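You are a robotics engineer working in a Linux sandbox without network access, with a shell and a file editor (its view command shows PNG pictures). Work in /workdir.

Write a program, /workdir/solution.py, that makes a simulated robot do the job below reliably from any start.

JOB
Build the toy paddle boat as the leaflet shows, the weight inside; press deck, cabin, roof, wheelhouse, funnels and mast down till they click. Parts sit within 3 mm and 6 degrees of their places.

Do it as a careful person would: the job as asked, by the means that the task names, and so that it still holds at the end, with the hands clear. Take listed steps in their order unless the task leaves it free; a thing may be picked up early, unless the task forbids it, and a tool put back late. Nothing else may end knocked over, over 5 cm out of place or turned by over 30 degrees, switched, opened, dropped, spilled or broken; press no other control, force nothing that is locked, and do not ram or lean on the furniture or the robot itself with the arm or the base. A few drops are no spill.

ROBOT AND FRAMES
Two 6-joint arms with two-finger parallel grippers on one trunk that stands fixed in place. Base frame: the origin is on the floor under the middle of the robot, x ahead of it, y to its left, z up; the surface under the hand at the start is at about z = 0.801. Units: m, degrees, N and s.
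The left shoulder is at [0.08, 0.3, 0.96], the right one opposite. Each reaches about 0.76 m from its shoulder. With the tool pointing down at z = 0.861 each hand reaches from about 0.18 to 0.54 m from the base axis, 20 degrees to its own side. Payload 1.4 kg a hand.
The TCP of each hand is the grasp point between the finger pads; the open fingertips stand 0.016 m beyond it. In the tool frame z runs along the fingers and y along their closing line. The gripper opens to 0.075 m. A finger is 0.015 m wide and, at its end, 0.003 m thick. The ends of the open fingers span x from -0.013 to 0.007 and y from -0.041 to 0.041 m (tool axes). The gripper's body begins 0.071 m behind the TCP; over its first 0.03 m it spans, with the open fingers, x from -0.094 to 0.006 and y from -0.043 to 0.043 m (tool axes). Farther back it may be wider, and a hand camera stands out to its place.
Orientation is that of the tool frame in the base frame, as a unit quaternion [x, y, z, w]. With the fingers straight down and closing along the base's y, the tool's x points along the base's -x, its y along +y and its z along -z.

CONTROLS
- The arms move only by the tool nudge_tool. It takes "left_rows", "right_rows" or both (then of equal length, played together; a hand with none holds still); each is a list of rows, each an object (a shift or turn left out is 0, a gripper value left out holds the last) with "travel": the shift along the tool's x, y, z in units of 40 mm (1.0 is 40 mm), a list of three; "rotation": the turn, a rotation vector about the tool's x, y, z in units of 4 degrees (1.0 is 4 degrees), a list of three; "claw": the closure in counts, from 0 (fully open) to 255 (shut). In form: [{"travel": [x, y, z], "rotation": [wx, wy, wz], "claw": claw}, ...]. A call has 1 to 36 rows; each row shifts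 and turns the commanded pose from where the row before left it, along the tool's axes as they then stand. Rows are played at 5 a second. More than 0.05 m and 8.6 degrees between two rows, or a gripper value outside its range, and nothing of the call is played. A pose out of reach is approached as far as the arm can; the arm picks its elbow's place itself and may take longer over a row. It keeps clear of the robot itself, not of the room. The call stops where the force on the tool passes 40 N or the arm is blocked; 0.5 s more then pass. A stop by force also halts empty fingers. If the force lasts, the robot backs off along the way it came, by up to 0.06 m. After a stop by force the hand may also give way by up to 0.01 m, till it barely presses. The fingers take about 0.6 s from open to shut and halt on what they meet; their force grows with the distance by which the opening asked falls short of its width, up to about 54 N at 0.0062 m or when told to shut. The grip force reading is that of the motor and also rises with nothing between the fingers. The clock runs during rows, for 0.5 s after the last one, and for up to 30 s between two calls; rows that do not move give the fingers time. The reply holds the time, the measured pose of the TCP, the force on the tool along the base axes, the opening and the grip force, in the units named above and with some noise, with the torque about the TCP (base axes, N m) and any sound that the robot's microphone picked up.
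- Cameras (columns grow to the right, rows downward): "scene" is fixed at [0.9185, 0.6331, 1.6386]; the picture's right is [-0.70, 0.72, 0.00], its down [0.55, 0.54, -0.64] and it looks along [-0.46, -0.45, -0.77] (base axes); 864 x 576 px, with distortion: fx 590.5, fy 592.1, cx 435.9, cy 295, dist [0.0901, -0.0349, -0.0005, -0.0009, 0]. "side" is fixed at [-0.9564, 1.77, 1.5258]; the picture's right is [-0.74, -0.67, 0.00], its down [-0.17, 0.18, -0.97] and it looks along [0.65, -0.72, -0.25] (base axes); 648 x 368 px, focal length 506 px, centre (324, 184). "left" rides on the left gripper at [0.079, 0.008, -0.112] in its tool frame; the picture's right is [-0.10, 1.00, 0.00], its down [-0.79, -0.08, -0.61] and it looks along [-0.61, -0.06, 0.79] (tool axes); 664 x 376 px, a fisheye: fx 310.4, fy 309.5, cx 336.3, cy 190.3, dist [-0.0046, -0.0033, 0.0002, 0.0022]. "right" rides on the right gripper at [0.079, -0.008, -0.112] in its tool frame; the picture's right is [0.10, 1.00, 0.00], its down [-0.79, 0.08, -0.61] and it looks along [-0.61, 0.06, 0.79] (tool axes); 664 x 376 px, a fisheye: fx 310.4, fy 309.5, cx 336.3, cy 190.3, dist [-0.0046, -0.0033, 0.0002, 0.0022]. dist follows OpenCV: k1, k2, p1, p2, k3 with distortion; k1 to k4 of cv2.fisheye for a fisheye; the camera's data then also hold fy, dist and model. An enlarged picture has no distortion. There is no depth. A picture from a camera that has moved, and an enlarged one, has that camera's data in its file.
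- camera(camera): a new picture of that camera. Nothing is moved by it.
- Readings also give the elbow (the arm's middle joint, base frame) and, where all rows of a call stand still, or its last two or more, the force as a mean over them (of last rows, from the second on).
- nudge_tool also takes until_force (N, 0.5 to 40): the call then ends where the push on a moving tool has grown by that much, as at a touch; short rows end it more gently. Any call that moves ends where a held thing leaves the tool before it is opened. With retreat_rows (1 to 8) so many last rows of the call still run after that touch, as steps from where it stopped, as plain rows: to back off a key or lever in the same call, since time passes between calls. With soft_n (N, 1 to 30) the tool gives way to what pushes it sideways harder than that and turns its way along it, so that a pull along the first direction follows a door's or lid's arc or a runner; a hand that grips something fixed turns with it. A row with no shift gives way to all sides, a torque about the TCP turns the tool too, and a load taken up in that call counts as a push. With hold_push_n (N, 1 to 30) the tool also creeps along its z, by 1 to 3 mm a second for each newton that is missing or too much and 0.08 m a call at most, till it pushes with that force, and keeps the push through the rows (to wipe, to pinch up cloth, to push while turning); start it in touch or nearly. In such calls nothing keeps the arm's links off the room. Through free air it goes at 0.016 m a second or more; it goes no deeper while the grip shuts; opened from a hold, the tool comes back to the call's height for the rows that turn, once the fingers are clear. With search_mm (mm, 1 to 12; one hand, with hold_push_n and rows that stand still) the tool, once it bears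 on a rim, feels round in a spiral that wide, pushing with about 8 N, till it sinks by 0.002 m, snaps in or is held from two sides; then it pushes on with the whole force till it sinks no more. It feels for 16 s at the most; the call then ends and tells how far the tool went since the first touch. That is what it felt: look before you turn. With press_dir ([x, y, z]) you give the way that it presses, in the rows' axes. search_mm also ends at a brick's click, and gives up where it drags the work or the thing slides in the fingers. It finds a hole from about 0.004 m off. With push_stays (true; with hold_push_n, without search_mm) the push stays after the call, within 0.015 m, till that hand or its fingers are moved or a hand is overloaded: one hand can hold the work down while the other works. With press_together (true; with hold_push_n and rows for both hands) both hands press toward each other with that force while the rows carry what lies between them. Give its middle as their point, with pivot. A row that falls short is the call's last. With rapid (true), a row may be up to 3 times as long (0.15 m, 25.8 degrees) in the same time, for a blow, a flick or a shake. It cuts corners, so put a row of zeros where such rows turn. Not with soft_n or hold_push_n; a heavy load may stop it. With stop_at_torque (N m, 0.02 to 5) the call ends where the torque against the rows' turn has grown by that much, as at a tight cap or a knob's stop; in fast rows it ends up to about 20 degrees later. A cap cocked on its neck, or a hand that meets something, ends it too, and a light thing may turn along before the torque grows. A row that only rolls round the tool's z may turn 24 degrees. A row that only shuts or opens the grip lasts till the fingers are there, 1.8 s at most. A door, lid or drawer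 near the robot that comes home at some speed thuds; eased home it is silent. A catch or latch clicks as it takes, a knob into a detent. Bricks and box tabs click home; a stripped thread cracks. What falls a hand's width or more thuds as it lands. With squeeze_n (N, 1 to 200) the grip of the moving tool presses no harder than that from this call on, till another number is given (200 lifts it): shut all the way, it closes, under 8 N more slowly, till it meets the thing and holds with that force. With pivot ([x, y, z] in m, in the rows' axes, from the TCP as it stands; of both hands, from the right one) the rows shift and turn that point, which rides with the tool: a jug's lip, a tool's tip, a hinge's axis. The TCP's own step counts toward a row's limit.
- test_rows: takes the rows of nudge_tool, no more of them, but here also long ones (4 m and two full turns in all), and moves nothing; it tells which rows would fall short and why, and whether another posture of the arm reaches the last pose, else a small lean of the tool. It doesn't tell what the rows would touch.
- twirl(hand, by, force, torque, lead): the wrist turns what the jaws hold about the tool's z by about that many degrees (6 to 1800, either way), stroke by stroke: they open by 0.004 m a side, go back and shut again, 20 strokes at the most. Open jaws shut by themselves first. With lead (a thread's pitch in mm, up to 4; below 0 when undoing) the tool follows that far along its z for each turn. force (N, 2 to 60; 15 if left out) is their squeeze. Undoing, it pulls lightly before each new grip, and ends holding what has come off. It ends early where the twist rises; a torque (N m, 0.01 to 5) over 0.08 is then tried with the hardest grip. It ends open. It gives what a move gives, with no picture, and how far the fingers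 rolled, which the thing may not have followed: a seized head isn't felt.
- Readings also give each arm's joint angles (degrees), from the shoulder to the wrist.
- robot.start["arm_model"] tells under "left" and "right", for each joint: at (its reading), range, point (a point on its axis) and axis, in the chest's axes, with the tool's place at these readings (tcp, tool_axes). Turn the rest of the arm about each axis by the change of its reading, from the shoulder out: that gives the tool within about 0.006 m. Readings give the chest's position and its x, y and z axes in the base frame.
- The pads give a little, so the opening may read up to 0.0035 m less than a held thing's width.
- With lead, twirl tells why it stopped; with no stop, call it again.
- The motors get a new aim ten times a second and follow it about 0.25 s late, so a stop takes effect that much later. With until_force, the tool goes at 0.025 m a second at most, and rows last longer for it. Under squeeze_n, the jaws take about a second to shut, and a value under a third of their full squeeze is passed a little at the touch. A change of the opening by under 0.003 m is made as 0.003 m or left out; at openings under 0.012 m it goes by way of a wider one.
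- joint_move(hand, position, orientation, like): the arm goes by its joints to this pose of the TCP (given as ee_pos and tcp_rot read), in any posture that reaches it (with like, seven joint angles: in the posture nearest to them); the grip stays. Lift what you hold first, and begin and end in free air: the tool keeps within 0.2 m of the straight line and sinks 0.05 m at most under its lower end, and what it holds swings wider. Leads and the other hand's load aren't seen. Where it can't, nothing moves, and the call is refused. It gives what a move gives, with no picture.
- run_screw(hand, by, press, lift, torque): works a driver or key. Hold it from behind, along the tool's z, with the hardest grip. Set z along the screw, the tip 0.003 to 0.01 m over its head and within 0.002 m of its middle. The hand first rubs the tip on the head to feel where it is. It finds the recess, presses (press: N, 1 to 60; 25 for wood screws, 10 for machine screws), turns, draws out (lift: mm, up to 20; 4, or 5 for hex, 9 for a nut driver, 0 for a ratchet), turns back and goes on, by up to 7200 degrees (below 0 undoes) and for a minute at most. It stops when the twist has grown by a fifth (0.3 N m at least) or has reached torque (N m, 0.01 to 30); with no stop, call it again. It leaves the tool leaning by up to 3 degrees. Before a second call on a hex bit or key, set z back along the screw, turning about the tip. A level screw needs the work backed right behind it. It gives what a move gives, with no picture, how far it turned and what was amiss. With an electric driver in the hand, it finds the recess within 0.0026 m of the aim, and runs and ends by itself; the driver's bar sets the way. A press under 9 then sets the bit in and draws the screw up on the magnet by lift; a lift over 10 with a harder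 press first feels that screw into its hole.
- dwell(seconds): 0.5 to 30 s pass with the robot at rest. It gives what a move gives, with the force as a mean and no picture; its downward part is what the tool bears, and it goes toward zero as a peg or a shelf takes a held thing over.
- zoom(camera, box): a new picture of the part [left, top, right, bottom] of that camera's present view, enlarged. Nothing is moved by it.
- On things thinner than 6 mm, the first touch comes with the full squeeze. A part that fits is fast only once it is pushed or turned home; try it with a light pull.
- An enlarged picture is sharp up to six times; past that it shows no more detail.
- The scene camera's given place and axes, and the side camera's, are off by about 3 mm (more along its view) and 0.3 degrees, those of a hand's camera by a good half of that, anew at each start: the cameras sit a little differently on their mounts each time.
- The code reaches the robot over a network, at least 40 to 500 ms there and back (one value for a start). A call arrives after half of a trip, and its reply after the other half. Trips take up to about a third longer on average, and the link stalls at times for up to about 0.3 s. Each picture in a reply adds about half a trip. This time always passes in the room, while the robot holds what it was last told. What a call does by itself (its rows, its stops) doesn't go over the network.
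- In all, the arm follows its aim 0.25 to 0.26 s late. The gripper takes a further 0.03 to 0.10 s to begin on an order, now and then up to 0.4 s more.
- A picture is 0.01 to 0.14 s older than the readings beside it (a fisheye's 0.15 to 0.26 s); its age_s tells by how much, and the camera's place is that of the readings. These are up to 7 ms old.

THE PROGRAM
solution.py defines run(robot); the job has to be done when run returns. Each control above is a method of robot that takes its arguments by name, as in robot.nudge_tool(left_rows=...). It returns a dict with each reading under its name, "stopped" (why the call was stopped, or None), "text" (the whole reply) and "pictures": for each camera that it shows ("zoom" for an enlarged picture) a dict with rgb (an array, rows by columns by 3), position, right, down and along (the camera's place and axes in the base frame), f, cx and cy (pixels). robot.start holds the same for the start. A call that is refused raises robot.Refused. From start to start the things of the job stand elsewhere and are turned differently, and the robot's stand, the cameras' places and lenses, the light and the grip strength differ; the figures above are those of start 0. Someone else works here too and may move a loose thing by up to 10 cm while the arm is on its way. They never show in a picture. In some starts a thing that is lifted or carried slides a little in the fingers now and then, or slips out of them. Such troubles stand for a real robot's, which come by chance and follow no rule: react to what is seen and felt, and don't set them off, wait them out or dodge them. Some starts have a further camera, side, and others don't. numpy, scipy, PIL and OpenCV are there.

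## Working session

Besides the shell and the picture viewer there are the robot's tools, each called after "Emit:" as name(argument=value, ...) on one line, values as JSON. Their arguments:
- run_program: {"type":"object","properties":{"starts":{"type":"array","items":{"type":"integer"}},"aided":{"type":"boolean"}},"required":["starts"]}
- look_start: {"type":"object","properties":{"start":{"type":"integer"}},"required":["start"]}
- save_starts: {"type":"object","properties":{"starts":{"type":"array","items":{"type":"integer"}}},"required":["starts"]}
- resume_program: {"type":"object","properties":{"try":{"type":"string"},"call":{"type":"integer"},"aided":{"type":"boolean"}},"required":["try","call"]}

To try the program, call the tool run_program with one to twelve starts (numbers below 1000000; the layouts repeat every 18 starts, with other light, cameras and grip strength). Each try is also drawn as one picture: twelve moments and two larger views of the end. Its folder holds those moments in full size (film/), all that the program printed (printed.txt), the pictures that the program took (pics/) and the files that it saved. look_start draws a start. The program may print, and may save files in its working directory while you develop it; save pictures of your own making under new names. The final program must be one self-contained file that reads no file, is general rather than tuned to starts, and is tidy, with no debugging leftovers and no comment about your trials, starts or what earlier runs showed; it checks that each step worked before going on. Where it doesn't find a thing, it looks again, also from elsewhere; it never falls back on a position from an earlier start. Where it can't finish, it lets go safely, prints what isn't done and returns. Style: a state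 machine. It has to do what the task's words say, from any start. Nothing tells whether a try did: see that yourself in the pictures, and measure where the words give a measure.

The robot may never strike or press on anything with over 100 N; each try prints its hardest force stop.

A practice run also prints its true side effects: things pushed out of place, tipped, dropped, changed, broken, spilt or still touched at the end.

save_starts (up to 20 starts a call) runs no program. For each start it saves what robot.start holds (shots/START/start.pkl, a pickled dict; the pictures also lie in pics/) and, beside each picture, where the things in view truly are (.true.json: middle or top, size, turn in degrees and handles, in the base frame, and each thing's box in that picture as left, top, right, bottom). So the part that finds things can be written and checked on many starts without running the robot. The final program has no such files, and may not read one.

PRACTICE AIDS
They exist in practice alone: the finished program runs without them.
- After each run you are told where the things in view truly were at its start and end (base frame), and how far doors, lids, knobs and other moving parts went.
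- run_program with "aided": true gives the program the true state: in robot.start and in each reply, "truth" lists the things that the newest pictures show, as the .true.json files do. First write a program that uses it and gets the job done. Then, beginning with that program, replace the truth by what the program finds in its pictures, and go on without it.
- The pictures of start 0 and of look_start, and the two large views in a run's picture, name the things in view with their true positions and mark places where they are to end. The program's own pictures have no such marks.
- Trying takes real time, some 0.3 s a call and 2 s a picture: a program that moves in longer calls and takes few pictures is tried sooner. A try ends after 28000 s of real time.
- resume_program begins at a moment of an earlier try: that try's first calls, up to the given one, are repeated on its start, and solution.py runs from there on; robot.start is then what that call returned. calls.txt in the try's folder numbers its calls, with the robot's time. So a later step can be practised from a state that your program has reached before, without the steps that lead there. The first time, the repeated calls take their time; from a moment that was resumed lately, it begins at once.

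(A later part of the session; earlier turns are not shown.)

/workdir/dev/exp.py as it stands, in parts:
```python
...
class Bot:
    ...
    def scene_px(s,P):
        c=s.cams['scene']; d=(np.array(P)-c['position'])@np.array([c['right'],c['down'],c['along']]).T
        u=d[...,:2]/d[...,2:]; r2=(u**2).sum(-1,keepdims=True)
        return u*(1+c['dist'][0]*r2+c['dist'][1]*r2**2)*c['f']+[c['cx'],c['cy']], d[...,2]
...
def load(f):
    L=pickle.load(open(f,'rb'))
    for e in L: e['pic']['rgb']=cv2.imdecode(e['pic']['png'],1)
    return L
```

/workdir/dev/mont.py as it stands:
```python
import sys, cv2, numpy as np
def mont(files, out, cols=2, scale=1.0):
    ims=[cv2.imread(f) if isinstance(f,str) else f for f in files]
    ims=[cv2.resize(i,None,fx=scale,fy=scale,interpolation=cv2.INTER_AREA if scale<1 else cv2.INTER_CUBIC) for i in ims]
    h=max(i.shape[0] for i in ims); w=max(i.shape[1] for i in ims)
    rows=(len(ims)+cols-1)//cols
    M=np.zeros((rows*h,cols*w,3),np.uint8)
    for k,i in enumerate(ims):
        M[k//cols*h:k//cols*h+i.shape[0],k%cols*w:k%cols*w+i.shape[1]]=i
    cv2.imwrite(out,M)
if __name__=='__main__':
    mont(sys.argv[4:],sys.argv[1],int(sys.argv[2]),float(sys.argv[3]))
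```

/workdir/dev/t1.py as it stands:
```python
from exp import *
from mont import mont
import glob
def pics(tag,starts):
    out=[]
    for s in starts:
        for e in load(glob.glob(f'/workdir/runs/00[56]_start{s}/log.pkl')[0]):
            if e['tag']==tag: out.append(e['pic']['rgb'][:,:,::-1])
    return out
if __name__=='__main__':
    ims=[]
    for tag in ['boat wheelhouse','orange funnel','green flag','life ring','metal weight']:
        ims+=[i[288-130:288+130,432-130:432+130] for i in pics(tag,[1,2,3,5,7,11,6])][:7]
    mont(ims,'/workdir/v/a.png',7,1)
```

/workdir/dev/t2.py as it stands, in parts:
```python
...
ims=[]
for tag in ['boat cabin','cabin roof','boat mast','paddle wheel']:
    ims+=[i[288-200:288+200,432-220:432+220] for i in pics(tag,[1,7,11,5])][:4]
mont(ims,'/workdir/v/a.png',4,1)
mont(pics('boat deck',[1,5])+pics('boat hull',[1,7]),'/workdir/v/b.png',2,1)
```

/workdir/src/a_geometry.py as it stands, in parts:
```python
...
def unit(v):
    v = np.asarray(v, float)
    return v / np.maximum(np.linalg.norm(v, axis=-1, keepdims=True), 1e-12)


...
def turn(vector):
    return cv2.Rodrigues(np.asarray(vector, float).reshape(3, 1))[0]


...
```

View /workdir/v/a.png

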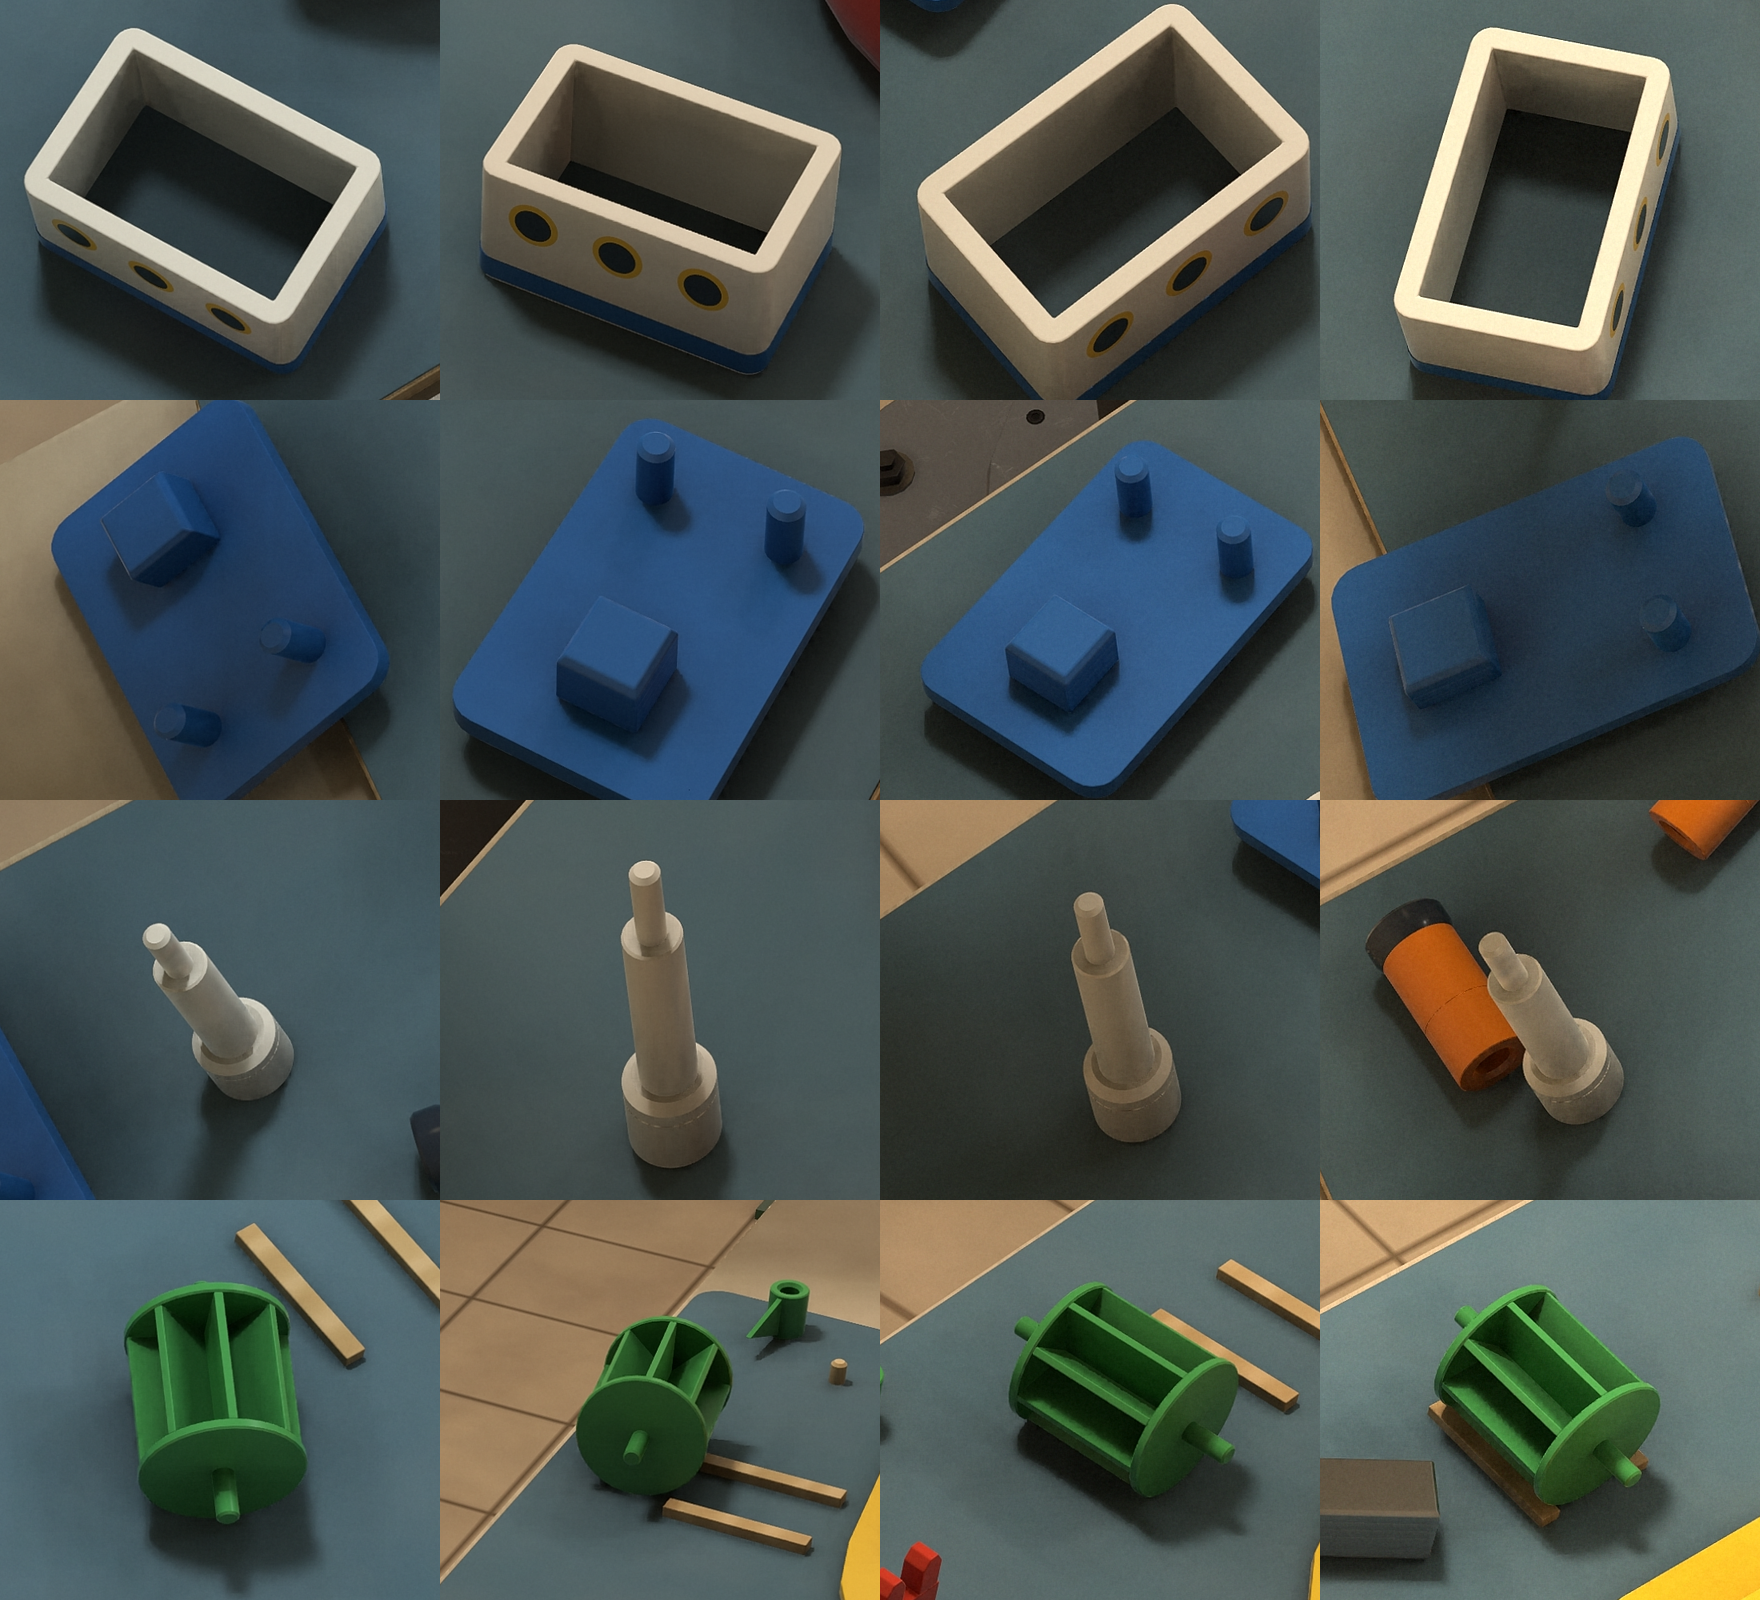

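View /workdir/v/b.png

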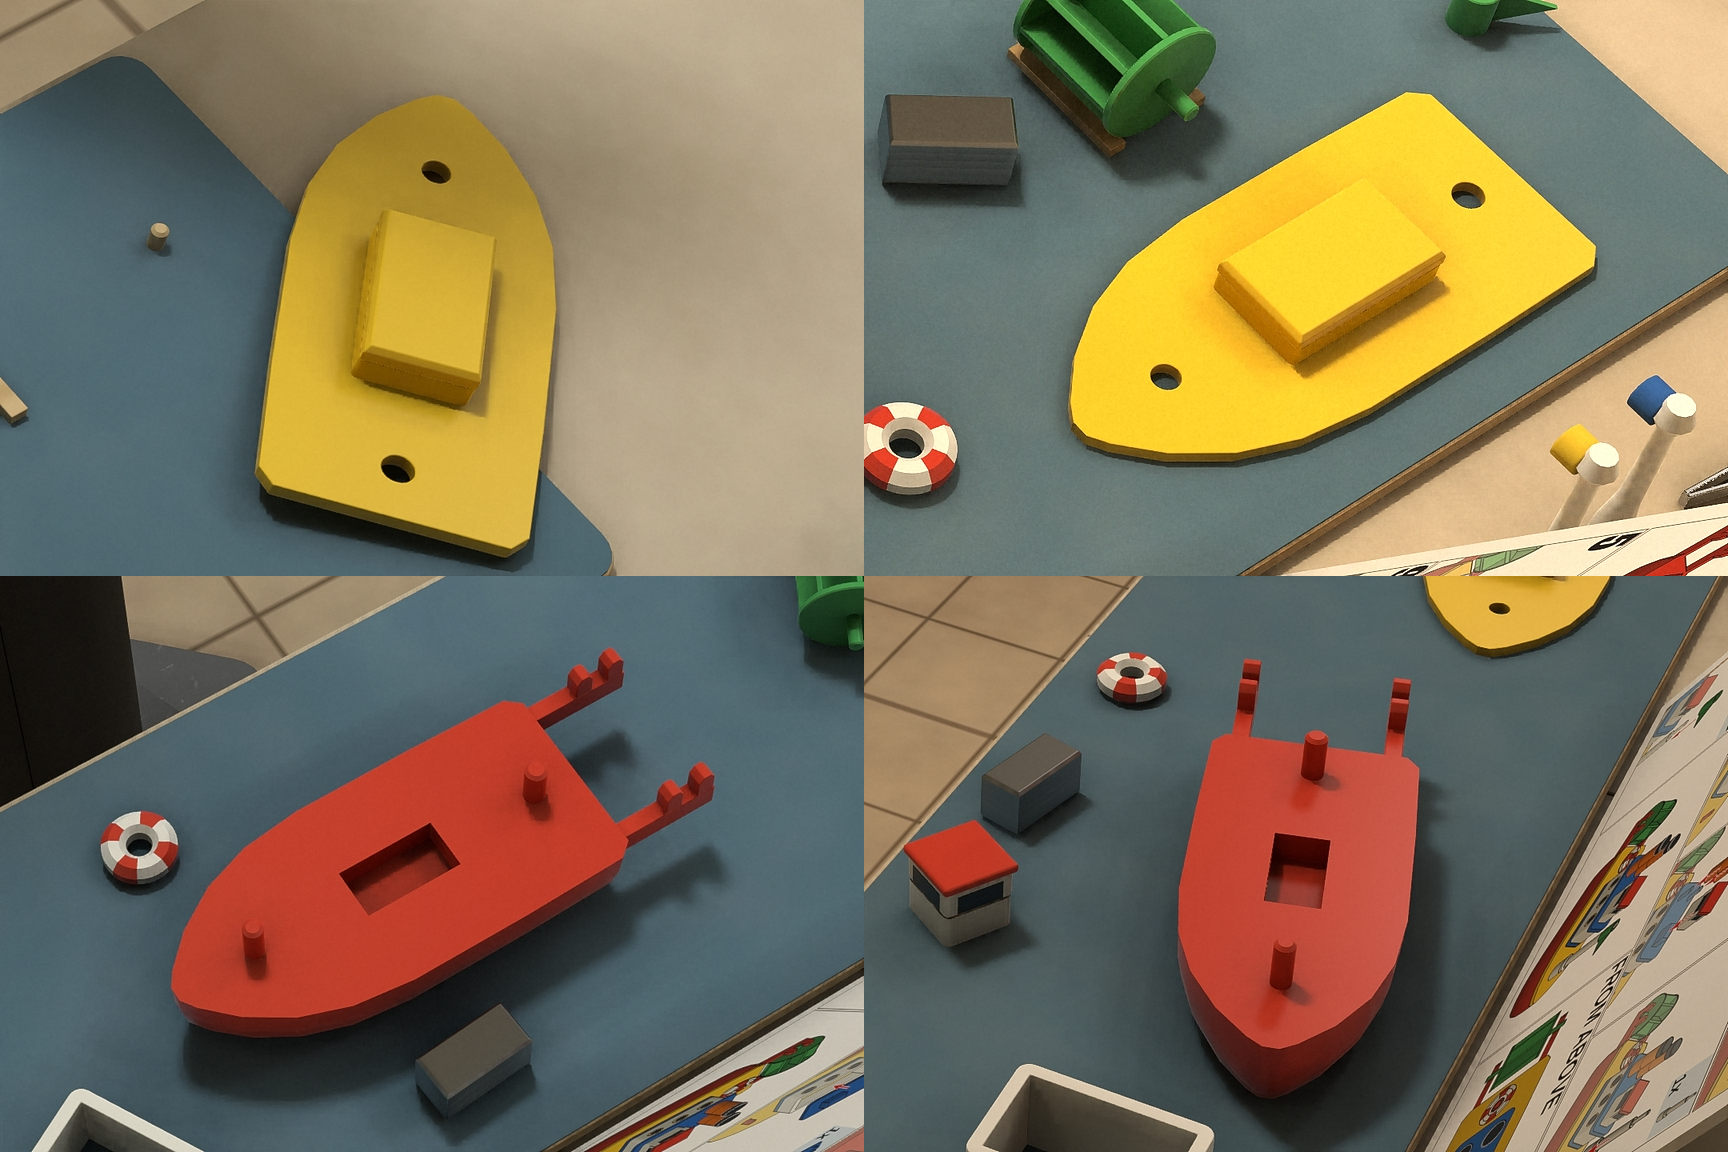

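```bash
cd /workdir/dev && cat > t3.py <<'EOF'
from t1 import *
def entry(s,tag,k=0):
    L=load(glob.glob(f'/workdir/runs/00[56]_start{s}/log.pkl')[0])
    return [e for e in L if e['tag']==tag][k],[t for t in L[0]['truth'] if t['name']==tag][k]
def rect(e,o,a,b,W,H,sc):
    p=e['pic']; R=np.array([p['right'],p['down'],p['along']])
    K=np.array([[p['f'],0,p['cx']],[0,p['f'],p['cy']],[0,0,1]])
    M=K@R@np.c_[a*MM/sc,-b*MM/sc,o-a*MM*W/2+b*MM*H/2-p['position']]
    im=cv2.warpPerspective(p['rgb'][:,:,::-1].copy(),M,(int(W*sc),int(H*sc)),flags=cv2.INTER_CUBIC|cv2.WARP_INVERSE_MAP)
    im=np.clip(im*1.3,0,255).astype(np.uint8); g=im.copy()
    for x in range(-200,201,10):
        cv2.line(g,(int((x+W/2)*sc),0),(int((x+W/2)*sc),9999),(255,255,255),1); cv2.line(g,(0,int((H/2-x)*sc)),(9999,int((H/2-x)*sc)),(255,255,255),1)
    im=cv2.addWeighted(im,.7,g,.3,0)
    for x in range(-200,201,10):
        cv2.putText(im,str(x),(int((x+W/2)*sc),12),0,.4,(255,255,255)); cv2.putText(im,str(x),(0,int((H/2-x)*sc)),0,.4,(255,255,255))
    return im
def top(s,tag,z,W,H,sc,k=0):
    e,t=entry(s,tag,k); R=turn(Z*t['yaw']*DEG); o=np.array(t['centre']); o[2]=t['foot_top_z'][0]+z*MM
    return rect(e,o,R[:,0],R[:,1],W,H,sc)
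def side(s,tag,y,W,H,sc,facing=False):
    e,t=entry(s,tag); R=turn(Z*t['yaw']*DEG); o=np.array(t['centre']); 
    a=R[:,0]; v=e['pic']['position']-o
    if facing: a=unit(np.cross(Z,v))
    return rect(e,o+R[:,1]*y*MM*np.sign(R[:,1]@v),a,Z,W,H,sc)
if __name__=='__main__':
    A=np.vstack([np.hstack([top(1,'boat hull',35,240,100,5),top(7,'cabin roof',14,100,100,5)]),
       np.hstack([top(5,'boat deck',5,200,100,5),top(1,'boat cabin',34,90,100,5),side(7,'boat mast',0,50,100,5,True)]),
       np.hstack([side(4,'boat hull',34,240,80,5),side(7,'boat cabin',24,100,80,5)]),
       np.hstack([side(3,'green flag',0,50,40,8),top(1,'life ring',10,40,40,8),top(1,'paddle wheel',22,100,80,4),side(7,'boat wheelhouse',15,72.5,40,8)])])
    cv2.imwrite('/workdir/v/a.png',A)
EOF
python3 t3.py
```

```text
(no output)
```

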